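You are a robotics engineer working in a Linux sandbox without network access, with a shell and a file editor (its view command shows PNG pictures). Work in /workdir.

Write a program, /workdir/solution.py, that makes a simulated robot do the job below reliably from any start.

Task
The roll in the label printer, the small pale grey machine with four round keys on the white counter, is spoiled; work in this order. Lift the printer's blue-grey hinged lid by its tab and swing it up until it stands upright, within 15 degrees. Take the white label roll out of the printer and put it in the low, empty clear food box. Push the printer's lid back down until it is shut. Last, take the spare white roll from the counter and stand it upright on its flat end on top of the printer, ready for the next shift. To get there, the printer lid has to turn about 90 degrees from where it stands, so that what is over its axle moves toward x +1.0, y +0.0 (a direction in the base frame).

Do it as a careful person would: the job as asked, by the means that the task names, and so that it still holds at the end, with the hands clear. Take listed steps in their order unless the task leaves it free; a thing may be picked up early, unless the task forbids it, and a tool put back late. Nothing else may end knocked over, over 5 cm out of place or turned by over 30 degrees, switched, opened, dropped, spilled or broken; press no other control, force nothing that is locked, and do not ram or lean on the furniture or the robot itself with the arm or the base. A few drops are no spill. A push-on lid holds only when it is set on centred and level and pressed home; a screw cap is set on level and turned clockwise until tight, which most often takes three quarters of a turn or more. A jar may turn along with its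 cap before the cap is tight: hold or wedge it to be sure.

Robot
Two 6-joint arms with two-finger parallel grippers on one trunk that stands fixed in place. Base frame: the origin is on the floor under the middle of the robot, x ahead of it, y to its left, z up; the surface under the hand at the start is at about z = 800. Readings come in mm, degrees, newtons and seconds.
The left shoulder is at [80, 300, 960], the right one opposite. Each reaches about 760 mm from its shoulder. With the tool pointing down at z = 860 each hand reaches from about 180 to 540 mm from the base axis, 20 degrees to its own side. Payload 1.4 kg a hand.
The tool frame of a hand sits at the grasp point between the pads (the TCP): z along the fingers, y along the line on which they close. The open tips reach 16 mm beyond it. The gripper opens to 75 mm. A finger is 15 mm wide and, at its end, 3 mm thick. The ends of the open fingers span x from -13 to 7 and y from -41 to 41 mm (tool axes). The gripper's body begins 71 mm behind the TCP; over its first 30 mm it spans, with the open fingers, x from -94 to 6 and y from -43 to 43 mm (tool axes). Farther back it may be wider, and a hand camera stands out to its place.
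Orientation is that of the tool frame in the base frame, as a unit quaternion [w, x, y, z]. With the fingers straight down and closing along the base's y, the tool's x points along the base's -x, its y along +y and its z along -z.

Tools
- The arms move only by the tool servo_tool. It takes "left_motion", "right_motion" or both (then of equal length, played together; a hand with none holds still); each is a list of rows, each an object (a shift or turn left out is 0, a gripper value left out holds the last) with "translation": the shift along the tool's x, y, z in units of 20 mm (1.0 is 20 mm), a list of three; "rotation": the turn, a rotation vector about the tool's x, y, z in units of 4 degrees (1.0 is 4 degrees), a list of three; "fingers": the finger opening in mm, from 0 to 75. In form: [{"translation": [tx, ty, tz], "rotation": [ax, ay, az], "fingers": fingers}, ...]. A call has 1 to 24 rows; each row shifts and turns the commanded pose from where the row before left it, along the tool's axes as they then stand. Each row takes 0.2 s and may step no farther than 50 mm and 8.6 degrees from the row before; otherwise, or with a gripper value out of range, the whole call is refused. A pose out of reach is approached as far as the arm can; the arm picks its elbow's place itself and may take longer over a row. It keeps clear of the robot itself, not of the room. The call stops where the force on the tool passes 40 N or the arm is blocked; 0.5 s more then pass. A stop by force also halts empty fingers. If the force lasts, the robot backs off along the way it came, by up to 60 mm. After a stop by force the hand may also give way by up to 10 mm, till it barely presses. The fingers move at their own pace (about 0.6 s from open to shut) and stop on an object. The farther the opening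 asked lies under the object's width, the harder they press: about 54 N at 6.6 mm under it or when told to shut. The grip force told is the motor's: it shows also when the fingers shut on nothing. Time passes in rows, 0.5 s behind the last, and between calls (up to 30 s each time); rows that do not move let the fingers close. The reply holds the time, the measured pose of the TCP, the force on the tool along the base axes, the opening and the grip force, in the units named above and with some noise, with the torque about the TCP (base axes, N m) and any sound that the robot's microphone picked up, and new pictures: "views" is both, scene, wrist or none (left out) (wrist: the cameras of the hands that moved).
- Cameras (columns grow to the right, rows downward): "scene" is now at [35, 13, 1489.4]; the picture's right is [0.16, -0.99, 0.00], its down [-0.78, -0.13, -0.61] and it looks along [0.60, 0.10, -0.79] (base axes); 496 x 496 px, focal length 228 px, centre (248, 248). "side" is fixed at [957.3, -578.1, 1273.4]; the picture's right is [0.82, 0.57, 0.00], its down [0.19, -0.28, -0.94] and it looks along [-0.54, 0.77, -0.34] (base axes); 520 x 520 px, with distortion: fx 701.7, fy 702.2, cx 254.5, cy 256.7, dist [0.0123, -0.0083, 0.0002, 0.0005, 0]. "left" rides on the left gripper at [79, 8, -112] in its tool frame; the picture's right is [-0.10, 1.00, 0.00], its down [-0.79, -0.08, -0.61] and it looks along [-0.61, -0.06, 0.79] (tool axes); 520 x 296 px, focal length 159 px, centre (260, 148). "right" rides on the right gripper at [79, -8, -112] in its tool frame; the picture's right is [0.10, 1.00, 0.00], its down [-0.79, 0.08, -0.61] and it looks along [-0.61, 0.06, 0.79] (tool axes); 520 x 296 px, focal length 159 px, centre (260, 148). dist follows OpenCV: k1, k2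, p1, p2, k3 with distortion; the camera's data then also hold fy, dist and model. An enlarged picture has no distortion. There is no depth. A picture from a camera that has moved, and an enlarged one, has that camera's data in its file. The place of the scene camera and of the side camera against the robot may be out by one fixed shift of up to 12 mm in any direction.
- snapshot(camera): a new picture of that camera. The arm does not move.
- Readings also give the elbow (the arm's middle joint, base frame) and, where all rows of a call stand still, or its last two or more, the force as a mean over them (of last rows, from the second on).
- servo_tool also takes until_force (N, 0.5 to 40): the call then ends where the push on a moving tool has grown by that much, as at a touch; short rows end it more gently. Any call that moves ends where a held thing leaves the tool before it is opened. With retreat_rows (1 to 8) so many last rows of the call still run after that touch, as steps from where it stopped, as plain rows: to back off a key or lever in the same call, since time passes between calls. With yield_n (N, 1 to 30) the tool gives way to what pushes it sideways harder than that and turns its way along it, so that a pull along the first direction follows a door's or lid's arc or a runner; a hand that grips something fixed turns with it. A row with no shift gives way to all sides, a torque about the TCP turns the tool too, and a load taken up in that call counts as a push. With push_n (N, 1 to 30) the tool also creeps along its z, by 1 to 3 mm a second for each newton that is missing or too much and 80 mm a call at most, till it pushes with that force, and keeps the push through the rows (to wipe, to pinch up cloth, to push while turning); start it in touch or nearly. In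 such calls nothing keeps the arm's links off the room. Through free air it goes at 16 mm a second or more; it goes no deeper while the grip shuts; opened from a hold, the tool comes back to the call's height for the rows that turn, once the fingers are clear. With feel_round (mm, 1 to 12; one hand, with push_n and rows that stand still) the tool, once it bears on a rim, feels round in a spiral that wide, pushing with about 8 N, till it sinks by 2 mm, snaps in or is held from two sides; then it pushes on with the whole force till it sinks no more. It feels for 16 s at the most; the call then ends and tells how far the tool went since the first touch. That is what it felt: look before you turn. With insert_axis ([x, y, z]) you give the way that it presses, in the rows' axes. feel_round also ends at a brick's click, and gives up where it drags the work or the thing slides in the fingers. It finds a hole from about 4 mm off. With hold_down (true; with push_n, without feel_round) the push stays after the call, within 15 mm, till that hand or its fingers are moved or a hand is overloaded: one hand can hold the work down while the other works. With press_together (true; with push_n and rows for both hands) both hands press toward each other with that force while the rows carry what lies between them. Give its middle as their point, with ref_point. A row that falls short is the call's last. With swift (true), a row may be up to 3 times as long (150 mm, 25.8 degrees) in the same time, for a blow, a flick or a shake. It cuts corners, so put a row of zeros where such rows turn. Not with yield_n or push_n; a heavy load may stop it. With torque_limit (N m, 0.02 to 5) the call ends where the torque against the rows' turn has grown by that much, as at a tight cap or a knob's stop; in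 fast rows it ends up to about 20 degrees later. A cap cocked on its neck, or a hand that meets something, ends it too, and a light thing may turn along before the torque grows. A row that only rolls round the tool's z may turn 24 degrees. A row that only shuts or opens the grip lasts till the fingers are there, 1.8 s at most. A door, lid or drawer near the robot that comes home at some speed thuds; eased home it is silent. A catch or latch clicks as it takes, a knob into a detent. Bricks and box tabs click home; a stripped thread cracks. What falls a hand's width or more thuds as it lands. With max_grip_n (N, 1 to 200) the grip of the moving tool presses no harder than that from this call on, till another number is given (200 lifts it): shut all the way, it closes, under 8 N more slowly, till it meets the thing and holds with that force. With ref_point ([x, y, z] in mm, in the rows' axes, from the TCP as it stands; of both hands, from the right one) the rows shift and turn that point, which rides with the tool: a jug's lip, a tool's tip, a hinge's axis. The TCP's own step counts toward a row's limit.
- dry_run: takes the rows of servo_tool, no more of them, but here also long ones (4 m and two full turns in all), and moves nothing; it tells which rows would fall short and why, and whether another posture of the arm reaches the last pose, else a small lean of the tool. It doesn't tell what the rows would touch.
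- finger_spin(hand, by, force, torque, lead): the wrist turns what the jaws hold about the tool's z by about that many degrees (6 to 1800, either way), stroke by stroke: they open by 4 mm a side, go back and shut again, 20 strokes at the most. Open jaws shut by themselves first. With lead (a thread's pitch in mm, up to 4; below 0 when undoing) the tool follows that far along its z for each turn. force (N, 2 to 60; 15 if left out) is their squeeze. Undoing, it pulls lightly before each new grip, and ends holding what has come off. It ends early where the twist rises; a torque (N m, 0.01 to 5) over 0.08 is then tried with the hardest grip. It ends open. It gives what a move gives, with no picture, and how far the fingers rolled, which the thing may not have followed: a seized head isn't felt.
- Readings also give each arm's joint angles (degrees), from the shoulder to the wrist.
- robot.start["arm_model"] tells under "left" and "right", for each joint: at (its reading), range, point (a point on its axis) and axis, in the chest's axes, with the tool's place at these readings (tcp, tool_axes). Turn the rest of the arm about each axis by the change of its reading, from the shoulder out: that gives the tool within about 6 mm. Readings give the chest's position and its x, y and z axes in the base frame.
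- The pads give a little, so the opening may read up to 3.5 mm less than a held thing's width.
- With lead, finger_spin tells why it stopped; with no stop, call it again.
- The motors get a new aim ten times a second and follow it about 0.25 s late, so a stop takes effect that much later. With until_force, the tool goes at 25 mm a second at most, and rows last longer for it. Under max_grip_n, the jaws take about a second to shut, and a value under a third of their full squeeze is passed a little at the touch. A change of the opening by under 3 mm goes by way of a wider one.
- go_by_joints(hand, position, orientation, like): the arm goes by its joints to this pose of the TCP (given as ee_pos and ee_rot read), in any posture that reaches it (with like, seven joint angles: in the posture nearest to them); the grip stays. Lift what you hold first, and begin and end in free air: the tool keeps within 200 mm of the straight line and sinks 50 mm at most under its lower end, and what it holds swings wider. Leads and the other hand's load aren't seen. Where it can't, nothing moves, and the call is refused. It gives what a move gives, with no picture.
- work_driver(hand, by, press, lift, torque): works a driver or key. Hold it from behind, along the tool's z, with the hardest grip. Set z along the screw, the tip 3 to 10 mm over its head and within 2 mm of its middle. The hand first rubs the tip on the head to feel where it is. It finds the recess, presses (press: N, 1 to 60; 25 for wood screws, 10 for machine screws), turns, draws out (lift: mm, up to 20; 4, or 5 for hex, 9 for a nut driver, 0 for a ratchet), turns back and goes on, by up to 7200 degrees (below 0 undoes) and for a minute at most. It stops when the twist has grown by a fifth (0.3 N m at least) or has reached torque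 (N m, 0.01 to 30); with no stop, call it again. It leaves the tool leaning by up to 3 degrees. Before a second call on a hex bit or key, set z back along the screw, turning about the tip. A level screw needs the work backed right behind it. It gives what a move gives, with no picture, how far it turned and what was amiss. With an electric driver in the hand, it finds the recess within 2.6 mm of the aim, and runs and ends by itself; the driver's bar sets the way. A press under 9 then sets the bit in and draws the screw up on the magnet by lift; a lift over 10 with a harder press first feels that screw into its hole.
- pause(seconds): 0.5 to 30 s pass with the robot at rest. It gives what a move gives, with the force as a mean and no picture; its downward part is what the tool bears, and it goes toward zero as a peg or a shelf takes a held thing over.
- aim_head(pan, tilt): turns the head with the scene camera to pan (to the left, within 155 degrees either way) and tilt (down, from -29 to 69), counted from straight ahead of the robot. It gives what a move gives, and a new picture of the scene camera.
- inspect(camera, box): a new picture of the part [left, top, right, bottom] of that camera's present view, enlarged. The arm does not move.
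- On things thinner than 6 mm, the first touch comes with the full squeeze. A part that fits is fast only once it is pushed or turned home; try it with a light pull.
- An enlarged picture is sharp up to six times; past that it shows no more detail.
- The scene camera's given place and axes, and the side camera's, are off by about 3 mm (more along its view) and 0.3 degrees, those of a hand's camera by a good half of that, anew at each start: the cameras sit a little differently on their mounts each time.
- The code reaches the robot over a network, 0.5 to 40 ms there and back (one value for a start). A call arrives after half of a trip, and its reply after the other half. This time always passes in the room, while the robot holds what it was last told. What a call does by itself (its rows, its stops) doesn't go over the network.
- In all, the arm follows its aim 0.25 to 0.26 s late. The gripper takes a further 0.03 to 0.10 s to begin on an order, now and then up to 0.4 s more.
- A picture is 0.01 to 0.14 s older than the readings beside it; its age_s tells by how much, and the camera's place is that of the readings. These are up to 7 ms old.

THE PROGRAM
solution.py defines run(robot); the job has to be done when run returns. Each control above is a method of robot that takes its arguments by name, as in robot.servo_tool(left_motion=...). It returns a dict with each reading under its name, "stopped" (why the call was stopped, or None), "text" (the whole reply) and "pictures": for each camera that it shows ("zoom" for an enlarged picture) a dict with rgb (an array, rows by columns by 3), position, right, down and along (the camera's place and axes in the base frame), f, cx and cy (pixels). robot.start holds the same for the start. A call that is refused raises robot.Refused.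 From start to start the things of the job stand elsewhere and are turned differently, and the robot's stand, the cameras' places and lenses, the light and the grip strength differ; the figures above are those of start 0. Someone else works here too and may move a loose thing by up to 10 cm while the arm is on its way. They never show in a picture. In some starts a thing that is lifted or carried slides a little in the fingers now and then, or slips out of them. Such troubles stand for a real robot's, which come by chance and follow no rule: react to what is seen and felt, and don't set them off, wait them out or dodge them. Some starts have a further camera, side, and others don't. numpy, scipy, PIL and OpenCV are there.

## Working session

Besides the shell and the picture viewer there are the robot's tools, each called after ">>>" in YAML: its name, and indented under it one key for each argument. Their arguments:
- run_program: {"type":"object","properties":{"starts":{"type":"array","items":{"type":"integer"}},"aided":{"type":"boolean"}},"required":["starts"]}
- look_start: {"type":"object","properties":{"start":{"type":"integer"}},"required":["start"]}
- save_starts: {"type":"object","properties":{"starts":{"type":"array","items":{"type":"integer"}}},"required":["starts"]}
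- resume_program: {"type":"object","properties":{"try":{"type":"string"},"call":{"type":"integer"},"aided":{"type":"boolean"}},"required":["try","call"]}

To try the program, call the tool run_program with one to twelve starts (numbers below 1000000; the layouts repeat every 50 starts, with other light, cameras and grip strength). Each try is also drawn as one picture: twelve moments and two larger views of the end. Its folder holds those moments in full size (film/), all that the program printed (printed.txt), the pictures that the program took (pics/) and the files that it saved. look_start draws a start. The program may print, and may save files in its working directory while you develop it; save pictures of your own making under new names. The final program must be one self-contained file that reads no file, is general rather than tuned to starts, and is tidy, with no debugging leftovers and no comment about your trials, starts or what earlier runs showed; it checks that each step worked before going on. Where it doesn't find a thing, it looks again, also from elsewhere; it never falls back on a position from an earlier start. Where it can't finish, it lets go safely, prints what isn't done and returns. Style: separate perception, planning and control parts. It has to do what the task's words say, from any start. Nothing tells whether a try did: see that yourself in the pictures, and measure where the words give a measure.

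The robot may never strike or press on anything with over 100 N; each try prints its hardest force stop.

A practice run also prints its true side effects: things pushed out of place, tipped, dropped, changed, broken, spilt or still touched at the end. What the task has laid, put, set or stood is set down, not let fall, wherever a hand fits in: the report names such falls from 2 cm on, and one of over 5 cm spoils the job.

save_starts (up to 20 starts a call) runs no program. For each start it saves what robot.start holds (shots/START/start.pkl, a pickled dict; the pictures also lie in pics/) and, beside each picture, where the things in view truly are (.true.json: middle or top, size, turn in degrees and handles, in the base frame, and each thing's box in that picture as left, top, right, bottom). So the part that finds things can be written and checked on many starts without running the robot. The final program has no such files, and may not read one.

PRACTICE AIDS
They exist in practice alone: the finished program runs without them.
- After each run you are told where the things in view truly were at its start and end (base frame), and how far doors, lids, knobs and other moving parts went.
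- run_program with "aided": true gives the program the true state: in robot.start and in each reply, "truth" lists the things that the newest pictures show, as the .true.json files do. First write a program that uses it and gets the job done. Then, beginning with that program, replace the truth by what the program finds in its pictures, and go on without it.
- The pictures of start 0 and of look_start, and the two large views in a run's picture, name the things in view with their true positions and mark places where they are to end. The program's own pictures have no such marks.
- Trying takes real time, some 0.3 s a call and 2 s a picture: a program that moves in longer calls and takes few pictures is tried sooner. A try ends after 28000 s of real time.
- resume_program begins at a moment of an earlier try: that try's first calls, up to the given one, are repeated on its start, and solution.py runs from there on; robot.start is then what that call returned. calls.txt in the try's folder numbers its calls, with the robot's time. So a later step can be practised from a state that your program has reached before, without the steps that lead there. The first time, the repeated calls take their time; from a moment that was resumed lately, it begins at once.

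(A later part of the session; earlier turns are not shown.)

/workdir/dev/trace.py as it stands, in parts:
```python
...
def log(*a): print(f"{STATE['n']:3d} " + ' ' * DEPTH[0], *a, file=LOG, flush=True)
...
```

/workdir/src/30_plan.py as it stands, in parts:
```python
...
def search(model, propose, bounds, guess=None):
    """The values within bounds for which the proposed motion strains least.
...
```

View /workdir/runs/019_start49/film.png

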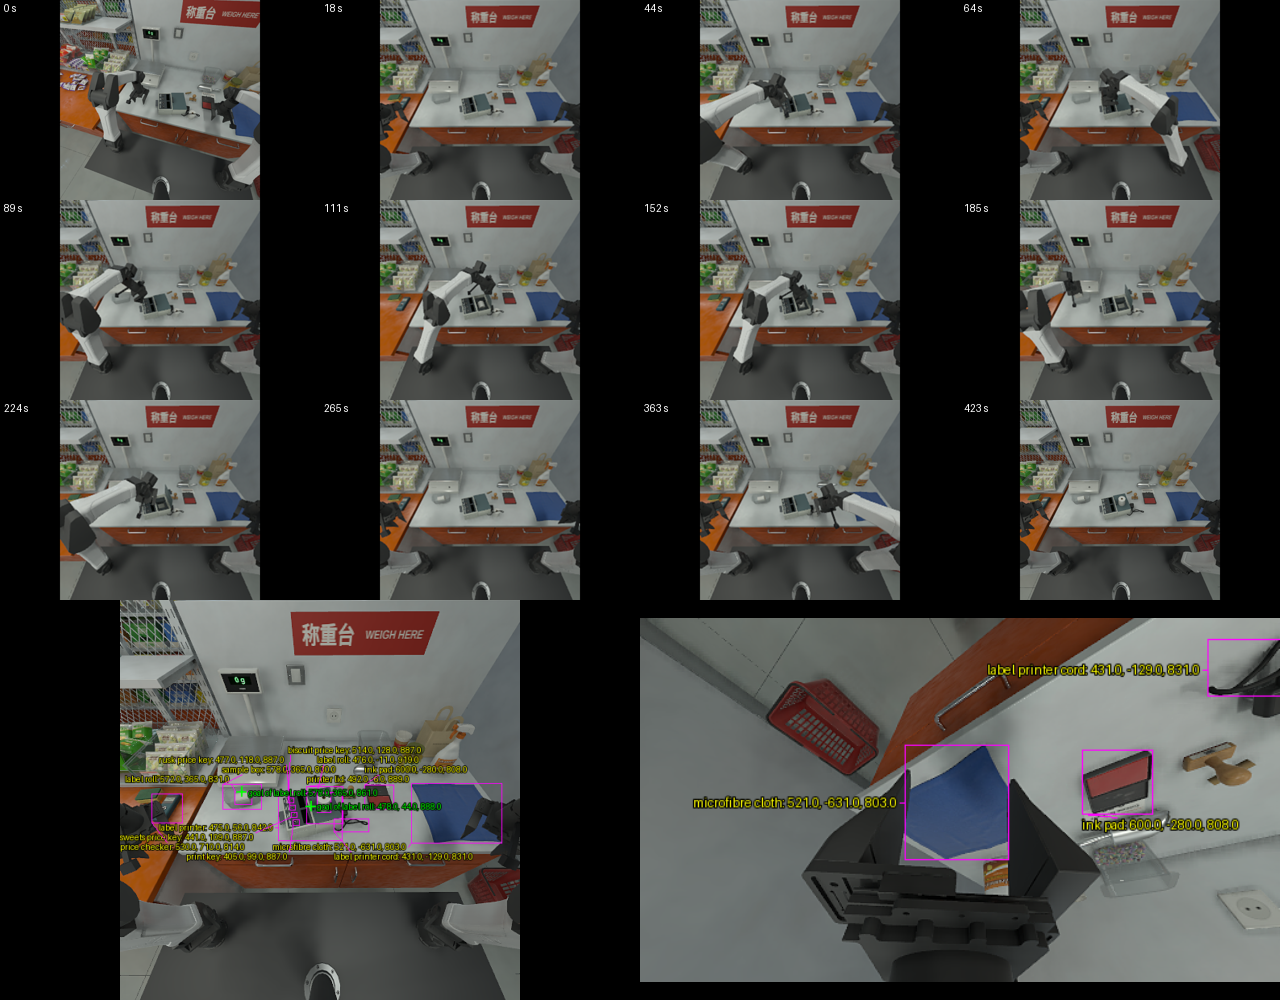

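>>> run_program:
  starts: [102,105,108,111,112,114,118,120,123,125,126]
  aided: true

```text
start 102: the program ran to its end; ended at 354 s after 173 calls; force stops 0; side effects: none; picture: runs/020_start102/film.png
truly, at the start (base frame, mm): printer lid middle [549.0, -13.0, 889.0], turned to -0.0 degrees (shut 0.0, open 105.0); sample box middle [417.0, 168.0, 830.0], turned -3.0 degrees; label roll middle [378.0, -240.0, 829.0], turned -57.0 degrees; label printer middle [490.0, -38.0, 842.0], turned -67.0 degrees; print key middle [457.0, -113.0, 887.0], slid to -0.0 (shut 0.0, open 2.0); ink pad middle [600.0, -380.0, 808.0], turned -90.0 degrees; rubber stamp middle [600.0, -240.0, 839.0], turned -90.0 degrees; sweets price key middle [442.0, -78.0, 887.0], slid to -0.0 (shut 0.0, open 2.0); rusk price key middle [427.0, -44.0, 887.0], slid to -0.0 (shut 0.0, open 2.0); biscuit price key middle [413.0, -10.0, 887.0], slid to -0.0 (shut 0.0, open 2.0); empty roll core middle [675.0, -195.0, 808.0], turned -150.0 degrees; shop scale tare button middle [696.0, 210.0, 864.0], slid to -0.0 (shut 0.0, open 2.0); old price card middle [697.0, -390.0, 800.0], turned -90.0 degrees; left counter drawer middle [520.0, 110.0, 645.0], slid to 0.0 (shut 0.0, open 380.0); scan key middle [515.0, 610.0, 829.0], slid to -0.0 (shut 0.0, open 2.0); price checker middle [530.0, 610.0, 814.0], turned -90.0 degrees
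truly, at the end (base frame, mm): printer lid middle [549.0, -13.0, 889.0], turned to -0.0 degrees (shut 0.0, open 105.0); label roll middle [420.0, 172.0, 831.0], turned 95.0 degrees; sample box middle [417.0, 168.0, 830.0], turned -3.0 degrees; label roll middle [552.0, -12.0, 919.0], turned -39.0 degrees; label printer middle [490.0, -38.0, 842.0], turned -67.0 degrees; scan key middle [515.0, 610.0, 829.0], slid to -0.0 (shut 0.0, open 2.0); price checker middle [530.0, 610.0, 814.0], turned -90.0 degrees; ink pad middle [600.0, -380.0, 808.0], turned -90.0 degrees; print key middle [457.0, -113.0, 887.0], slid to -0.0 (shut 0.0, open 2.0); microfibre cloth middle [521.0, -731.0, 803.0], its own corners [[355.0, -561.0, 803.0], [353.0, -885.0, 804.0], [676.0, -893.0, 803.0], [678.0, -570.0, 805.0]], 100% lying open; sweets price key middle [442.0, -78.0, 887.0], slid to -0.0 (shut 0.0, open 2.0)
truly, parts that move: printer lid turns from 0 (shut) to 105 (open) degrees: -0 at the start, -0 to 90 on the way, -0 at the end; print key slides from 0 (shut) to 2 (open) mm: -0 at the start, -0 to -0 on the way, -0 at the end; sweets price key slides from 0 (shut) to 2 (open) mm: -0 at the start, -0 to -0 on the way, -0 at the end; rusk price key slides from 0 (shut) to 2 (open) mm: -0 at the start, -0 to -0 on the way, -0 at the end; biscuit price key slides from 0 (shut) to 2 (open) mm: -0 at the start, -0 to -0 on the way, -0 at the end; shop scale tare button slides from 0 (shut) to 2 (open) mm: -0 at the start, -0 to -0 on the way, -0 at the end; left counter drawer slides from 0 (shut) to 380 (open) mm: 0 at the start, 0 to 0 on the way, 0 at the end; scan key slides from 0 (shut) to 2 (open) mm: -0 at the start, -0 to -0 on the way, -0 at the end
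Done.

start 105: the program ran to its end; ended at 380 s after 192 calls; force stops 0; side effects: none; picture: runs/020_start105/film.png
truly, at the start (base frame, mm): printer lid middle [564.0, 13.0, 889.0], turned to -0.0 degrees (shut 0.0, open 105.0); sample box middle [477.0, 318.0, 830.0], turned -56.0 degrees; label roll middle [470.0, -345.0, 829.0], turned -87.0 degrees; label printer middle [503.0, -7.0, 842.0], turned -72.0 degrees; print key middle [464.0, -79.0, 887.0], slid to -0.0 (shut 0.0, open 2.0); ink pad middle [650.0, -380.0, 808.0], turned -90.0 degrees; sweets price key middle [453.0, -43.0, 887.0], slid to -0.0 (shut 0.0, open 2.0); rubber stamp middle [650.0, -240.0, 839.0], turned -90.0 degrees; biscuit price key middle [429.0, 28.0, 887.0], slid to -0.0 (shut 0.0, open 2.0); rusk price key middle [441.0, -8.0, 887.0], slid to -0.0 (shut 0.0, open 2.0); scan key middle [565.0, 610.0, 829.0], slid to -0.0 (shut 0.0, open 2.0); empty roll core middle [725.0, -195.0, 808.0], turned -150.0 degrees; left counter drawer middle [570.0, 110.0, 645.0], slid to 0.0 (shut 0.0, open 380.0); shop scale tare button middle [746.0, 210.0, 864.0], slid to -0.0 (shut 0.0, open 2.0); price checker middle [580.0, 610.0, 814.0], turned -90.0 degrees; old price card middle [747.0, -390.0, 800.0], turned -90.0 degrees
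truly, at the end (base frame, mm): printer lid middle [564.0, 13.0, 889.0], turned to -0.0 degrees (shut 0.0, open 105.0); label roll middle [474.0, 317.0, 831.0], turned 30.0 degrees; sample box middle [477.0, 318.0, 830.0], turned -56.0 degrees; label roll middle [565.0, 14.0, 919.0], turned -52.0 degrees; label printer middle [503.0, -7.0, 842.0], turned -72.0 degrees; scan key middle [565.0, 610.0, 829.0], slid to -0.0 (shut 0.0, open 2.0); price checker middle [580.0, 610.0, 814.0], turned -90.0 degrees; ink pad middle [650.0, -380.0, 808.0], turned -90.0 degrees; print key middle [464.0, -79.0, 887.0], slid to -0.0 (shut 0.0, open 2.0)
truly, parts that move: printer lid turns from 0 (shut) to 105 (open) degrees: -0 at the start, -0 to 91.3 on the way, -0 at the end; print key slides from 0 (shut) to 2 (open) mm: -0 at the start, -0 to -0 on the way, -0 at the end; sweets price key slides from 0 (shut) to 2 (open) mm: -0 at the start, -0 to -0 on the way, -0 at the end; biscuit price key slides from 0 (shut) to 2 (open) mm: -0 at the start, -0 to -0 on the way, -0 at the end; rusk price key slides from 0 (shut) to 2 (open) mm: -0 at the start, -0 to -0 on the way, -0 at the end; scan key slides from 0 (shut) to 2 (open) mm: -0 at the start, -0 to -0 on the way, -0 at the end; left counter drawer slides from 0 (shut) to 380 (open) mm: 0 at the start, 0 to 0 on the way, 0 at the end; shop scale tare button slides from 0 (shut) to 2 (open) mm: -0 at the start, -0 to -0 on the way, -0 at the end
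Done.

start 108: the program ran to its end; ended at 339 s after 168 calls; force stops 0; side effects: none; picture: runs/020_start108/film.png
truly, at the start (base frame, mm): printer lid middle [525.0, 19.0, 889.0], turned to -0.0 degrees (shut 0.0, open 105.0); sample box middle [475.0, 398.0, 830.0], turned 26.0 degrees; label roll middle [456.0, -252.0, 829.0], turned 49.0 degrees; label printer middle [461.0, 10.0, 842.0], turned -83.0 degrees; ink pad middle [600.0, -330.0, 808.0], turned -90.0 degrees; rubber stamp middle [600.0, -190.0, 839.0], turned -90.0 degrees; biscuit price key middle [395.0, 59.0, 887.0], slid to -0.0 (shut 0.0, open 2.0); print key middle [409.0, -53.0, 887.0], slid to -0.0 (shut 0.0, open 2.0); rusk price key middle [399.0, 22.0, 887.0], slid to -0.0 (shut 0.0, open 2.0); sweets price key middle [404.0, -16.0, 887.0], slid to -0.0 (shut 0.0, open 2.0); shop scale tare button middle [696.0, 260.0, 864.0], slid to -0.0 (shut 0.0, open 2.0); left counter drawer middle [520.0, 160.0, 645.0], slid to 0.0 (shut 0.0, open 380.0); old price card middle [697.0, -340.0, 800.0], turned -90.0 degrees; empty roll core middle [675.0, -145.0, 808.0], turned -150.0 degrees; right counter drawer middle [520.0, -520.0, 645.0], slid to 0.0 (shut 0.0, open 380.0); label printer cord middle [689.0, -94.0, 812.0]
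truly, at the end (base frame, mm): printer lid middle [525.0, 19.0, 889.0], turned to -0.0 degrees (shut 0.0, open 105.0); label roll middle [473.0, 401.0, 831.0], turned 121.0 degrees; sample box middle [475.0, 398.0, 830.0], turned 26.0 degrees; label roll middle [523.0, 18.0, 919.0], turned 71.0 degrees; label printer middle [461.0, 10.0, 842.0], turned -83.0 degrees; scan key middle [515.0, 660.0, 829.0], slid to -0.0 (shut 0.0, open 2.0); microfibre cloth middle [521.0, -681.0, 803.0], its own corners [[355.0, -511.0, 803.0], [353.0, -835.0, 804.0], [676.0, -843.0, 803.0], [678.0, -520.0, 805.0]], 100% lying open; ink pad middle [600.0, -330.0, 808.0], turned -90.0 degrees; price checker middle [530.0, 660.0, 814.0], turned -90.0 degrees; biscuit price key middle [395.0, 59.0, 887.0], slid to -0.0 (shut 0.0, open 2.0); print key middle [409.0, -53.0, 887.0], slid to -0.0 (shut 0.0, open 2.0)
truly, parts that move: printer lid turns from 0 (shut) to 105 (open) degrees: -0 at the start, -0 to 88.7 on the way, -0 at the end; biscuit price key slides from 0 (shut) to 2 (open) mm: -0 at the start, -0 to -0 on the way, -0 at the end; print key slides from 0 (shut) to 2 (open) mm: -0 at the start, -0 to -0 on the way, -0 at the end; rusk price key slides from 0 (shut) to 2 (open) mm: -0 at the start, -0 to -0 on the way, -0 at the end; sweets price key slides from 0 (shut) to 2 (open) mm: -0 at the start, -0 to -0 on the way, -0 at the end; shop scale tare button slides from 0 (shut) to 2 (open) mm: -0 at the start, -0 to -0 on the way, -0 at the end; left counter drawer slides from 0 (shut) to 380 (open) mm: 0 at the start, 0 to 0 on the way, 0 at the end; right counter drawer slides from 0 (shut) to 380 (open) mm: 0 at the start, 0 to 0 on the way, 0 at the end
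Done.

start 111: the program ran to its end; ended at 355 s after 173 calls; force stops 0; side effects: none; picture: runs/020_start111/film.png
truly, at the start (base frame, mm): printer lid middle [592.0, 20.0, 889.0], turned to -0.0 degrees (shut 0.0, open 105.0); sample box middle [511.0, 334.0, 830.0], turned -122.0 degrees; label roll middle [508.0, -148.0, 829.0], turned 91.0 degrees; label printer middle [527.0, 20.0, 842.0], turned -90.0 degrees; biscuit price key middle [468.0, 76.0, 887.0], slid to -0.0 (shut 0.0, open 2.0); ink pad middle [650.0, -330.0, 808.0], turned -90.0 degrees; rusk price key middle [468.0, 39.0, 887.0], slid to -0.0 (shut 0.0, open 2.0); print key middle [468.0, -36.0, 887.0], slid to -0.0 (shut 0.0, open 2.0); rubber stamp middle [650.0, -190.0, 839.0], turned -90.0 degrees; sweets price key middle [468.0, 1.0, 887.0], slid to -0.0 (shut 0.0, open 2.0); left counter drawer middle [570.0, 160.0, 645.0], slid to 0.0 (shut 0.0, open 380.0); shop scale tare button middle [746.0, 260.0, 864.0], slid to -0.0 (shut 0.0, open 2.0); old price card middle [747.0, -340.0, 800.0], turned -90.0 degrees; right counter drawer middle [570.0, -520.0, 645.0], slid to 0.0 (shut 0.0, open 380.0); empty roll core middle [725.0, -145.0, 808.0], turned -150.0 degrees; scan key middle [565.0, 660.0, 829.0], slid to -0.0 (shut 0.0, open 2.0)
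truly, at the end (base frame, mm): printer lid middle [592.0, 20.0, 889.0], turned to -0.0 degrees (shut 0.0, open 105.0); label roll middle [512.0, 335.0, 831.0], turned 153.0 degrees; sample box middle [511.0, 334.0, 830.0], turned -122.0 degrees; label roll middle [590.0, 20.0, 919.0], turned 101.0 degrees; label printer middle [528.0, 20.0, 842.0], turned -90.0 degrees; scan key middle [565.0, 660.0, 829.0], slid to -0.0 (shut 0.0, open 2.0); price checker middle [580.0, 660.0, 814.0], turned -90.0 degrees; ink pad middle [650.0, -330.0, 808.0], turned -90.0 degrees
truly, parts that move: printer lid turns from 0 (shut) to 105 (open) degrees: -0 at the start, -0 to 90.6 on the way, -0 at the end; biscuit price key slides from 0 (shut) to 2 (open) mm: -0 at the start, -0 to -0 on the way, -0 at the end; rusk price key slides from 0 (shut) to 2 (open) mm: -0 at the start, -0 to -0 on the way, -0 at the end; print key slides from 0 (shut) to 2 (open) mm: -0 at the start, -0 to -0 on the way, -0 at the end; sweets price key slides from 0 (shut) to 2 (open) mm: -0 at the start, -0 to -0 on the way, -0 at the end; left counter drawer slides from 0 (shut) to 380 (open) mm: 0 at the start, 0 to 0 on the way, 0 at the end; shop scale tare button slides from 0 (shut) to 2 (open) mm: -0 at the start, -0 to -0 on the way, -0 at the end; right counter drawer slides from 0 (shut) to 380 (open) mm: 0 at the start, 0 to 0 on the way, 0 at the end
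Done.

start 112: the program ran to its end; ended at 375 s after 178 calls; force stops 0; side effects: none; picture: runs/020_start112/film.png
truly, at the start (base frame, mm): printer lid middle [473.0, -40.0, 889.0], turned to -0.0 degrees (shut 0.0, open 105.0); sample box middle [515.0, 240.0, 830.0], turned -77.0 degrees; label roll middle [417.0, -243.0, 829.0], turned 10.0 degrees; label printer middle [410.0, -30.0, 842.0], turned -99.0 degrees; ink pad middle [550.0, -330.0, 808.0], turned -90.0 degrees; rubber stamp middle [550.0, -190.0, 839.0], turned -90.0 degrees; print key middle [342.0, -77.0, 887.0], slid to -0.0 (shut 0.0, open 2.0); shop scale tare button middle [646.0, 260.0, 864.0], slid to -0.0 (shut 0.0, open 2.0); sweets price key middle [348.0, -40.0, 887.0], slid to -0.0 (shut 0.0, open 2.0); old price card middle [647.0, -340.0, 800.0], turned -90.0 degrees; biscuit price key middle [359.0, 34.0, 887.0], slid to -0.0 (shut 0.0, open 2.0); empty roll core middle [624.0, -145.0, 808.0], turned 32.0 degrees; left counter drawer middle [470.0, 160.0, 645.0], slid to 0.0 (shut 0.0, open 380.0); label printer cord middle [624.0, -121.0, 818.0]; rusk price key middle [354.0, -3.0, 887.0], slid to -0.0 (shut 0.0, open 2.0); right counter drawer middle [470.0, -520.0, 645.0], slid to 0.0 (shut 0.0, open 380.0)
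truly, at the end (base frame, mm): printer lid middle [474.0, -40.0, 889.0], turned to -0.0 degrees (shut 0.0, open 105.0); label roll middle [521.0, 237.0, 831.0], turned 157.0 degrees; sample box middle [515.0, 240.0, 830.0], turned -77.0 degrees; label roll middle [475.0, -36.0, 919.0], turned -37.0 degrees; label printer middle [410.0, -30.0, 842.0], turned -99.0 degrees; scan key middle [465.0, 660.0, 829.0], slid to -0.0 (shut 0.0, open 2.0); ink pad middle [550.0, -330.0, 808.0], turned -90.0 degrees; price checker middle [480.0, 660.0, 814.0], turned -90.0 degrees; microfibre cloth middle [471.0, -681.0, 803.0], its own corners [[305.0, -511.0, 803.0], [303.0, -835.0, 804.0], [626.0, -843.0, 803.0], [628.0, -520.0, 805.0]], 100% lying open; print key middle [342.0, -77.0, 887.0], slid to -0.0 (shut 0.0, open 2.0); right counter drawer middle [470.0, -520.0, 645.0], slid to 0.0 (shut 0.0, open 380.0); rubber stamp middle [550.0, -190.0, 839.0], turned -90.0 degrees; biscuit price key middle [359.0, 34.0, 887.0], slid to -0.0 (shut 0.0, open 2.0); sweets price key middle [348.0, -40.0, 887.0], slid to -0.0 (shut 0.0, open 2.0)
truly, parts that move: printer lid turns from 0 (shut) to 105 (open) degrees: -0 at the start, -0 to 87.6 on the way, -0 at the end; print key slides from 0 (shut) to 2 (open) mm: -0 at the start, -0 to -0 on the way, -0 at the end; shop scale tare button slides from 0 (shut) to 2 (open) mm: -0 at the start, -0 to -0 on the way, -0 at the end; sweets price key slides from 0 (shut) to 2 (open) mm: -0 at the start, -0 to -0 on the way, -0 at the end; biscuit price key slides from 0 (shut) to 2 (open) mm: -0 at the start, -0 to -0 on the way, -0 at the end; left counter drawer slides from 0 (shut) to 380 (open) mm: 0 at the start, 0 to 0 on the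 way, 0 at the end; rusk price key slides from 0 (shut) to 2 (open) mm: -0 at the start, -0 to -0 on the way, -0 at the end; right counter drawer slides from 0 (shut) to 380 (open) mm: 0 at the start, 0 to 0 on the way, 0 at the end
Done.

start 114: the program ran to its end; ended at 401 s after 193 calls; force stops 0; side effects: none; picture: runs/020_start114/film.png
truly, at the start (base frame, mm): printer lid middle [596.0, 3.0, 889.0], turned to -0.0 degrees (shut 0.0, open 105.0); sample box middle [587.0, 273.0, 830.0], turned -99.0 degrees; label roll middle [491.0, -274.0, 829.0], turned -149.0 degrees; label printer middle [532.0, 2.0, 842.0], turned -89.0 degrees; ink pad middle [650.0, -280.0, 808.0], turned -90.0 degrees; biscuit price key middle [471.0, 57.0, 887.0], slid to -0.0 (shut 0.0, open 2.0); print key middle [473.0, -55.0, 887.0], slid to -0.0 (shut 0.0, open 2.0); rusk price key middle [472.0, 20.0, 887.0], slid to -0.0 (shut 0.0, open 2.0); sweets price key middle [472.0, -18.0, 887.0], slid to -0.0 (shut 0.0, open 2.0); rubber stamp middle [650.0, -140.0, 839.0], turned -90.0 degrees; left counter drawer middle [570.0, 210.0, 645.0], slid to 0.0 (shut 0.0, open 380.0); right counter drawer middle [570.0, -470.0, 645.0], slid to 0.0 (shut 0.0, open 380.0); shop scale tare button middle [746.0, 310.0, 864.0], slid to -0.0 (shut 0.0, open 2.0); old price card middle [747.0, -290.0, 800.0], turned -90.0 degrees; microfibre cloth middle [571.0, -631.0, 803.0], its own corners [[405.0, -461.0, 803.0], [403.0, -785.0, 804.0], [726.0, -793.0, 803.0], [728.0, -470.0, 805.0]], 100% lying open; empty roll core middle [725.0, -95.0, 808.0], turned 61.0 degrees
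truly, at the end (base frame, mm): printer lid middle [596.0, 3.0, 889.0], turned to -0.0 degrees (shut 0.0, open 105.0); label roll middle [588.0, 273.0, 831.0], turned -11.0 degrees; sample box middle [587.0, 273.0, 830.0], turned -99.0 degrees; label roll middle [597.0, 7.0, 919.0], turned -96.0 degrees; label printer middle [532.0, 2.0, 842.0], turned -89.0 degrees; microfibre cloth middle [571.0, -631.0, 803.0], its own corners [[405.0, -461.0, 803.0], [403.0, -785.0, 804.0], [726.0, -793.0, 803.0], [728.0, -470.0, 805.0]], 100% lying open
truly, parts that move: printer lid turns from 0 (shut) to 105 (open) degrees: -0 at the start, -0 to 91.4 on the way, -0 at the end; biscuit price key slides from 0 (shut) to 2 (open) mm: -0 at the start, -0 to -0 on the way, -0 at the end; print key slides from 0 (shut) to 2 (open) mm: -0 at the start, -0 to -0 on the way, -0 at the end; rusk price key slides from 0 (shut) to 2 (open) mm: -0 at the start, -0 to -0 on the way, -0 at the end; sweets price key slides from 0 (shut) to 2 (open) mm: -0 at the start, -0 to -0 on the way, -0 at the end; left counter drawer slides from 0 (shut) to 380 (open) mm: 0 at the start, 0 to 0 on the way, 0 at the end; right counter drawer slides from 0 (shut) to 380 (open) mm: 0 at the start, 0 to 0 on the way, 0 at the end; shop scale tare button slides from 0 (shut) to 2 (open) mm: -0 at the start, -0 to -0 on the way, -0 at the end
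Done.

start 118: the program ran to its end; ended at 396 s after 189 calls; force stops 0; side effects: none; picture: runs/020_start118/film.png
truly, at the start (base frame, mm): printer lid middle [554.0, 17.0, 889.0], turned to -0.0 degrees (shut 0.0, open 105.0); sample box middle [550.0, 309.0, 830.0], turned -122.0 degrees; label roll middle [563.0, -131.0, 829.0], turned 45.0 degrees; label printer middle [490.0, 23.0, 842.0], turned -96.0 degrees; biscuit price key middle [436.0, 85.0, 887.0], slid to -0.0 (shut 0.0, open 2.0); ink pad middle [650.0, -280.0, 808.0], turned -90.0 degrees; rusk price key middle [432.0, 48.0, 887.0], slid to -0.0 (shut 0.0, open 2.0); print key middle [425.0, -27.0, 887.0], slid to -0.0 (shut 0.0, open 2.0); sweets price key middle [428.0, 11.0, 887.0], slid to -0.0 (shut 0.0, open 2.0); rubber stamp middle [650.0, -140.0, 839.0], turned -90.0 degrees; left counter drawer middle [570.0, 210.0, 645.0], slid to 0.0 (shut 0.0, open 380.0); right counter drawer middle [570.0, -470.0, 645.0], slid to 0.0 (shut 0.0, open 380.0); shop scale tare button middle [746.0, 310.0, 864.0], slid to -0.0 (shut 0.0, open 2.0); old price card middle [747.0, -290.0, 800.0], turned -90.0 degrees; microfibre cloth middle [571.0, -631.0, 803.0], its own corners [[405.0, -461.0, 803.0], [403.0, -785.0, 804.0], [726.0, -793.0, 803.0], [728.0, -470.0, 805.0]], 100% lying open; empty roll core middle [725.0, -95.0, 808.0], turned 16.0 degrees
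truly, at the end (base frame, mm): printer lid middle [554.0, 17.0, 889.0], turned to -0.0 degrees (shut 0.0, open 105.0); label roll middle [552.0, 312.0, 831.0], turned 147.0 degrees; sample box middle [550.0, 309.0, 830.0], turned -122.0 degrees; label roll middle [555.0, 20.0, 919.0], turned 17.0 degrees; label printer middle [490.0, 23.0, 842.0], turned -96.0 degrees; microfibre cloth middle [571.0, -631.0, 803.0], its own corners [[405.0, -461.0, 803.0], [403.0, -785.0, 804.0], [726.0, -793.0, 803.0], [728.0, -470.0, 805.0]], 100% lying open; biscuit price key middle [436.0, 85.0, 887.0], slid to -0.0 (shut 0.0, open 2.0)
truly, parts that move: printer lid turns from 0 (shut) to 105 (open) degrees: -0 at the start, -0 to 89.6 on the way, -0 at the end; biscuit price key slides from 0 (shut) to 2 (open) mm: -0 at the start, -0 to -0 on the way, -0 at the end; rusk price key slides from 0 (shut) to 2 (open) mm: -0 at the start, -0 to -0 on the way, -0 at the end; print key slides from 0 (shut) to 2 (open) mm: -0 at the start, -0 to -0 on the way, -0 at the end; sweets price key slides from 0 (shut) to 2 (open) mm: -0 at the start, -0 to -0 on the way, -0 at the end; left counter drawer slides from 0 (shut) to 380 (open) mm: 0 at the start, 0 to 0 on the way, 0 at the end; right counter drawer slides from 0 (shut) to 380 (open) mm: 0 at the start, 0 to 0 on the way, 0 at the end; shop scale tare button slides from 0 (shut) to 2 (open) mm: -0 at the start, -0 to -0 on the way, -0 at the end
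Done.

start 120: the program ran to its end; ended at 312 s after 150 calls; force stops 0; side effects: none; picture: runs/020_start120/film.png
truly, at the start (base frame, mm): printer lid middle [493.0, -34.0, 889.0], turned to -0.0 degrees (shut 0.0, open 105.0); sample box middle [461.0, 364.0, 830.0], turned -59.0 degrees; label roll middle [419.0, -300.0, 829.0], turned 162.0 degrees; label printer middle [430.0, -22.0, 842.0], turned -101.0 degrees; ink pad middle [600.0, -330.0, 808.0], turned -90.0 degrees; rubber stamp middle [600.0, -190.0, 839.0], turned -90.0 degrees; print key middle [360.0, -65.0, 887.0], slid to -0.0 (shut 0.0, open 2.0); biscuit price key middle [383.0, 45.0, 887.0], slid to -0.0 (shut 0.0, open 2.0); sweets price key middle [368.0, -28.0, 887.0], slid to -0.0 (shut 0.0, open 2.0); rusk price key middle [375.0, 9.0, 887.0], slid to -0.0 (shut 0.0, open 2.0); shop scale tare button middle [696.0, 260.0, 864.0], slid to -0.0 (shut 0.0, open 2.0); left counter drawer middle [520.0, 160.0, 645.0], slid to 0.0 (shut 0.0, open 380.0); old price card middle [697.0, -340.0, 800.0], turned -90.0 degrees; empty roll core middle [674.0, -145.0, 808.0], turned 41.0 degrees; label printer cord middle [647.0, -101.0, 814.0]; right counter drawer middle [520.0, -520.0, 645.0], slid to 0.0 (shut 0.0, open 380.0)
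truly, at the end (base frame, mm): printer lid middle [493.0, -34.0, 889.0], turned to -0.0 degrees (shut 0.0, open 105.0); label roll middle [461.0, 363.0, 831.0], turned 27.0 degrees; sample box middle [461.0, 364.0, 830.0], turned -59.0 degrees; label roll middle [494.0, -33.0, 919.0], turned -167.0 degrees; label printer middle [430.0, -22.0, 842.0], turned -101.0 degrees; scan key middle [515.0, 660.0, 829.0], slid to -0.0 (shut 0.0, open 2.0); price checker middle [530.0, 660.0, 814.0], turned -90.0 degrees; ink pad middle [600.0, -330.0, 808.0], turned -90.0 degrees; microfibre cloth middle [521.0, -681.0, 803.0], its own corners [[355.0, -511.0, 803.0], [353.0, -835.0, 804.0], [676.0, -843.0, 803.0], [678.0, -520.0, 805.0]], 100% lying open; print key middle [360.0, -65.0, 887.0], slid to -0.0 (shut 0.0, open 2.0)
truly, parts that move: printer lid turns from 0 (shut) to 105 (open) degrees: -0 at the start, -0 to 89.6 on the way, -0 at the end; print key slides from 0 (shut) to 2 (open) mm: -0 at the start, -0 to -0 on the way, -0 at the end; biscuit price key slides from 0 (shut) to 2 (open) mm: -0 at the start, -0 to -0 on the way, -0 at the end; sweets price key slides from 0 (shut) to 2 (open) mm: -0 at the start, -0 to -0 on the way, -0 at the end; rusk price key slides from 0 (shut) to 2 (open) mm: -0 at the start, -0 to -0 on the way, -0 at the end; shop scale tare button slides from 0 (shut) to 2 (open) mm: -0 at the start, -0 to -0 on the way, -0 at the end; left counter drawer slides from 0 (shut) to 380 (open) mm: 0 at the start, 0 to 0 on the way, 0 at the end; right counter drawer slides from 0 (shut) to 380 (open) mm: 0 at the start, 0 to 0 on the way, 0 at the end
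Done.

start 123: the program ran to its end; ended at 350 s after 172 calls; force stops 0; side effects: none; picture: runs/020_start123/film.png
truly, at the start (base frame, mm): printer lid middle [569.0, -38.0, 889.0], turned to -0.0 degrees (shut 0.0, open 105.0); sample box middle [535.0, 307.0, 830.0], turned -158.0 degrees; label roll middle [487.0, -187.0, 829.0], turned 85.0 degrees; label printer middle [513.0, -7.0, 842.0], turned -119.0 degrees; biscuit price key middle [489.0, 71.0, 887.0], slid to -0.0 (shut 0.0, open 2.0); ink pad middle [650.0, -330.0, 808.0], turned -90.0 degrees; rusk price key middle [470.0, 39.0, 887.0], slid to -0.0 (shut 0.0, open 2.0); print key middle [434.0, -27.0, 887.0], slid to -0.0 (shut 0.0, open 2.0); rubber stamp middle [650.0, -190.0, 839.0], turned -90.0 degrees; sweets price key middle [452.0, 6.0, 887.0], slid to -0.0 (shut 0.0, open 2.0); left counter drawer middle [570.0, 160.0, 645.0], slid to 0.0 (shut 0.0, open 380.0); shop scale tare button middle [746.0, 260.0, 864.0], slid to -0.0 (shut 0.0, open 2.0); label printer cord middle [692.0, -104.0, 814.0]; old price card middle [747.0, -340.0, 800.0], turned -90.0 degrees; right counter drawer middle [570.0, -520.0, 645.0], slid to 0.0 (shut 0.0, open 380.0); empty roll core middle [725.0, -145.0, 808.0], turned -150.0 degrees
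truly, at the end (base frame, mm): printer lid middle [569.0, -38.0, 889.0], turned to -0.0 degrees (shut 0.0, open 105.0); label roll middle [531.0, 311.0, 831.0], turned 120.0 degrees; sample box middle [535.0, 308.0, 830.0], turned -157.0 degrees; label roll middle [568.0, -35.0, 919.0], turned 95.0 degrees; label printer middle [513.0, -7.0, 842.0], turned -119.0 degrees; scan key middle [565.0, 660.0, 829.0], slid to -0.0 (shut 0.0, open 2.0); price checker middle [580.0, 660.0, 814.0], turned -90.0 degrees; microfibre cloth middle [571.0, -681.0, 803.0], its own corners [[405.0, -511.0, 803.0], [403.0, -835.0, 804.0], [726.0, -843.0, 803.0], [728.0, -520.0, 805.0]], 100% lying open; ink pad middle [650.0, -330.0, 808.0], turned -90.0 degrees
truly, parts that move: printer lid turns from 0 (shut) to 105 (open) degrees: -0 at the start, -0 to 89.1 on the way, -0 at the end; biscuit price key slides from 0 (shut) to 2 (open) mm: -0 at the start, -0 to -0 on the way, -0 at the end; rusk price key slides from 0 (shut) to 2 (open) mm: -0 at the start, -0 to -0 on the way, -0 at the end; print key slides from 0 (shut) to 2 (open) mm: -0 at the start, -0 to -0 on the way, -0 at the end; sweets price key slides from 0 (shut) to 2 (open) mm: -0 at the start, -0 to -0 on the way, -0 at the end; left counter drawer slides from 0 (shut) to 380 (open) mm: 0 at the start, 0 to 0 on the way, 0 at the end; shop scale tare button slides from 0 (shut) to 2 (open) mm: -0 at the start, -0 to -0 on the way, -0 at the end; right counter drawer slides from 0 (shut) to 380 (open) mm: 0 at the start, 0 to 0 on the way, 0 at the end
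Done.

start 125: the program ran to its end; ended at 405 s after 188 calls; force stops 0; side effects: none; picture: runs/020_start125/film.png
truly, at the start (base frame, mm): printer lid middle [582.0, 17.0, 889.0], turned to -0.0 degrees (shut 0.0, open 105.0); sample box middle [472.0, 355.0, 830.0], turned 81.0 degrees; label roll middle [511.0, -247.0, 829.0], turned -48.0 degrees; label printer middle [518.0, 20.0, 842.0], turned -93.0 degrees; biscuit price key middle [461.0, 79.0, 887.0], slid to -0.0 (shut 0.0, open 2.0); ink pad middle [650.0, -280.0, 808.0], turned -90.0 degrees; rusk price key middle [459.0, 41.0, 887.0], slid to -0.0 (shut 0.0, open 2.0); print key middle [455.0, -34.0, 887.0], slid to -0.0 (shut 0.0, open 2.0); sweets price key middle [457.0, 4.0, 887.0], slid to -0.0 (shut 0.0, open 2.0); rubber stamp middle [650.0, -140.0, 839.0], turned -90.0 degrees; left counter drawer middle [570.0, 210.0, 645.0], slid to 0.0 (shut 0.0, open 380.0); right counter drawer middle [570.0, -470.0, 645.0], slid to 0.0 (shut 0.0, open 380.0); shop scale tare button middle [746.0, 310.0, 864.0], slid to -0.0 (shut 0.0, open 2.0); old price card middle [747.0, -290.0, 800.0], turned -90.0 degrees; microfibre cloth middle [571.0, -631.0, 803.0], its own corners [[405.0, -461.0, 803.0], [403.0, -785.0, 804.0], [726.0, -793.0, 803.0], [728.0, -470.0, 805.0]], 100% lying open; empty roll core middle [725.0, -95.0, 808.0], turned 179.0 degrees
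truly, at the end (base frame, mm): printer lid middle [582.0, 17.0, 889.0], turned to -0.0 degrees (shut 0.0, open 105.0); label roll middle [474.0, 359.0, 831.0], turned -13.0 degrees; sample box middle [472.0, 355.0, 830.0], turned 81.0 degrees; label roll middle [581.0, 16.0, 919.0], turned 12.0 degrees; label printer middle [518.0, 20.0, 842.0], turned -93.0 degrees; microfibre cloth middle [571.0, -631.0, 803.0], its own corners [[405.0, -461.0, 803.0], [403.0, -785.0, 804.0], [726.0, -793.0, 803.0], [728.0, -470.0, 805.0]], 100% lying open
truly, parts that move: printer lid turns from 0 (shut) to 105 (open) degrees: -0 at the start, -0 to 91.3 on the way, -0 at the end; biscuit price key slides from 0 (shut) to 2 (open) mm: -0 at the start, -0 to -0 on the way, -0 at the end; rusk price key slides from 0 (shut) to 2 (open) mm: -0 at the start, -0 to -0 on the way, -0 at the end; print key slides from 0 (shut) to 2 (open) mm: -0 at the start, -0 to -0 on the way, -0 at the end; sweets price key slides from 0 (shut) to 2 (open) mm: -0 at the start, -0 to -0 on the way, -0 at the end; left counter drawer slides from 0 (shut) to 380 (open) mm: 0 at the start, 0 to 0 on the way, 0 at the end; right counter drawer slides from 0 (shut) to 380 (open) mm: 0 at the start, 0 to 0 on the way, 0 at the end; shop scale tare button slides from 0 (shut) to 2 (open) mm: -0 at the start, -0 to -0 on the way, -0 at the end
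Done.

start 126: the program ran to its end; ended at 365 s after 172 calls; force stops 0; side effects: none; picture: runs/020_start126/film.png
truly, at the start (base frame, mm): printer lid middle [571.0, 31.0, 889.0], turned to -0.0 degrees (shut 0.0, open 105.0); sample box middle [584.0, 318.0, 830.0], turned 121.0 degrees; label roll middle [477.0, -181.0, 829.0], turned 153.0 degrees; label printer middle [510.0, 51.0, 842.0], turned -108.0 degrees; biscuit price key middle [471.0, 123.0, 887.0], slid to -0.0 (shut 0.0, open 2.0); rusk price key middle [460.0, 88.0, 887.0], slid to -0.0 (shut 0.0, open 2.0); ink pad middle [650.0, -280.0, 808.0], turned -90.0 degrees; sweets price key middle [448.0, 52.0, 887.0], slid to -0.0 (shut 0.0, open 2.0); print key middle [436.0, 16.0, 887.0], slid to -0.0 (shut 0.0, open 2.0); rubber stamp middle [650.0, -140.0, 839.0], turned -90.0 degrees; left counter drawer middle [570.0, 210.0, 645.0], slid to 0.0 (shut 0.0, open 380.0); right counter drawer middle [570.0, -470.0, 645.0], slid to 0.0 (shut 0.0, open 380.0); shop scale tare button middle [746.0, 310.0, 864.0], slid to -0.0 (shut 0.0, open 2.0); old price card middle [747.0, -290.0, 800.0], turned -90.0 degrees; empty roll core middle [710.0, -132.0, 808.0], turned 93.0 degrees; microfibre cloth middle [571.0, -631.0, 803.0], its own corners [[405.0, -461.0, 803.0], [403.0, -785.0, 804.0], [726.0, -793.0, 803.0], [728.0, -470.0, 805.0]], 100% lying open
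truly, at the end (base frame, mm): printer lid middle [571.0, 31.0, 889.0], turned to -0.0 degrees (shut 0.0, open 105.0); label roll middle [588.0, 318.0, 831.0], turned -169.0 degrees; sample box middle [584.0, 318.0, 830.0], turned 121.0 degrees; label roll middle [574.0, 30.0, 919.0], turned 169.0 degrees; label printer middle [510.0, 51.0, 842.0], turned -108.0 degrees; biscuit price key middle [471.0, 123.0, 887.0], slid to -0.0 (shut 0.0, open 2.0); microfibre cloth middle [571.0, -631.0, 803.0], its own corners [[405.0, -461.0, 803.0], [403.0, -785.0, 804.0], [726.0, -793.0, 803.0], [728.0, -470.0, 805.0]], 100% lying open; rusk price key middle [460.0, 88.0, 887.0], slid to -0.0 (shut 0.0, open 2.0)
truly, parts that move: printer lid turns from 0 (shut) to 105 (open) degrees: -0 at the start, -0 to 89.8 on the way, -0 at the end; biscuit price key slides from 0 (shut) to 2 (open) mm: -0 at the start, -0 to -0 on the way, -0 at the end; rusk price key slides from 0 (shut) to 2 (open) mm: -0 at the start, -0 to -0 on the way, -0 at the end; sweets price key slides from 0 (shut) to 2 (open) mm: -0 at the start, -0 to -0 on the way, -0 at the end; print key slides from 0 (shut) to 2 (open) mm: -0 at the start, -0 to -0 on the way, -0 at the end; left counter drawer slides from 0 (shut) to 380 (open) mm: 0 at the start, 0 to 0 on the way, 0 at the end; right counter drawer slides from 0 (shut) to 380 (open) mm: 0 at the start, 0 to 0 on the way, 0 at the end; shop scale tare button slides from 0 (shut) to 2 (open) mm: -0 at the start, -0 to -0 on the way, -0 at the end
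Done.
```

```bash
cd /workdir; cat tools/summ.py | head -30; cat > tools/margins.py <<'E'
import sys,re,glob
for d in sorted(sum((glob.glob(f'/workdir/runs/{r}_start*') for r in sys.argv[1:]),[])):
    L=open(d+'/log.txt').read().split('\n')
    def vals(pat,last=r'([\d.-]+)\) '):
        out=[]
        for l in L:
            if re.search(pat,l):
                m=re.search(last,l.split('->')[-1]+' ')
                if m: out.append(float(m.group(1)))
        return out
    f=lambda v:' '.join(f'{x:.2f}'.lstrip('0') for x in v)
    tr=[l.strip()[:90] for l in L if 'TROUBLE' in l or '!!' in l and 'heard' not in l.lower()]
    st=[(float(m.group(2)),m.group(1)) for l in L for m in [re.search(r'plan_(\w+).*strain ([\d.]+)',l)] if m and m.group(1) in('transit','look','place','press')]
    F=[max(abs(float(x)) for x in m.group(1).split()) for l in L for m in [re.search(r'F \[(.*?)\]',l)] if m]
    print(d[-12:],'panel',f([min(vals('fit_panel'))]),'hbox',f(vals('fit_box')),'roll',f(vals('fit_roll ')),'held',f(vals('fit_held')),'strain',max(st),'F',max(F),tr)
E
python3 tools/margins.py 019 020
```

```text
import json,pickle,glob,os,sys
for s in range(50):
    d=f'shots/{s}'
    if not os.path.exists(d): continue
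    st=pickle.load(open(d+'/start.pkl','rb'))
    T={}
    for f in glob.glob(d+'/pics/*.true.json'):
        for t in json.load(open(f))['things']: T.setdefault(t['name']+('' if t['name'] not in T or T[t['name']]['centre']==t['centre'] else '2'),t)
    print('---',s,list(st['pictures']),st['left_ee_pos'],st['right_ee_pos'],st['head pan, tilt'],st['pictures']['scene']['position'],st['pictures']['scene']['f'], st['chest position'])
    for n in ['label printer','printer lid','label roll','label roll2','sample box','rubber stamp','empty roll core']:
        if n in T:
            t=T[n]; print('   ',n,{k:v for k,v in t.items() if k in('centre','size','yaw','handles','axis','pivot','now','shut_open','foot_top_z')})
    print('    others:',[n for n in T if n not in ['label printer','printer lid','label roll','sample box','rubber stamp','empty roll core'] and 'key' not in n and 'drawer' not in n])
/019_start24 panel .77 hbox .70 roll .92 .63 .80 .66 .91 held .70 .55 strain (0.15, 'place') F 8.0 []
/019_start42 panel .89 hbox .66 roll .86 .76 held .65 .73 strain (0.15, 'place') F 5.0 []
/019_start49 panel .38 hbox .54 roll .68 .74 .36 .56 .44 held .39 .84 strain (0.06, 'place') F 9.0 []
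/019_start99 panel .09 hbox .60 roll .65 .76 .14 .51 .44 held .53 .84 strain (0.06, 'place') F 6.0 []
020_start102 panel .89 hbox .79 roll .94 .75 held .90 .53 strain (0.07, 'place') F 5.0 []
020_start105 panel .83 hbox .52 roll .84 .83 held .63 .49 strain (0.07, 'place') F 6.0 []
020_start108 panel .90 hbox .80 roll .91 .70 .85 .68 .79 held .72 .73 strain (0.07, 'place') F 8.0 []
020_start111 panel .93 hbox .74 roll .96 .74 held .53 .36 strain (0.15, 'place') F 8.0 []
020_start112 panel .93 hbox .41 roll .94 .83 .93 .67 .94 held .55 .59 strain (0.74, 'transit') F 5.0 []
020_start114 panel .91 hbox .64 roll .90 .60 .67 .46 .63 held .57 .74 strain (0.08, 'place') F 7.0 []
020_start118 panel .89 hbox .65 roll .86 .75 .75 .37 .86 held .54 .63 strain (0.15, 'place') F 6.0 []
020_start120 panel .91 hbox .66 roll .94 .71 held .72 .63 strain (0.75, 'transit') F 4.0 []
020_start123 panel .84 hbox .80 roll .95 .73 held .74 .59 strain (0.22, 'place') F 6.0 []
020_start125 panel .91 hbox .66 roll .91 .72 .64 .70 .84 held .93 .64 strain (0.07, 'place') F 11.0 []
020_start126 panel .81 hbox .86 roll .92 .68 held .47 .63 strain (0.15, 'place') F 8.0 []
```

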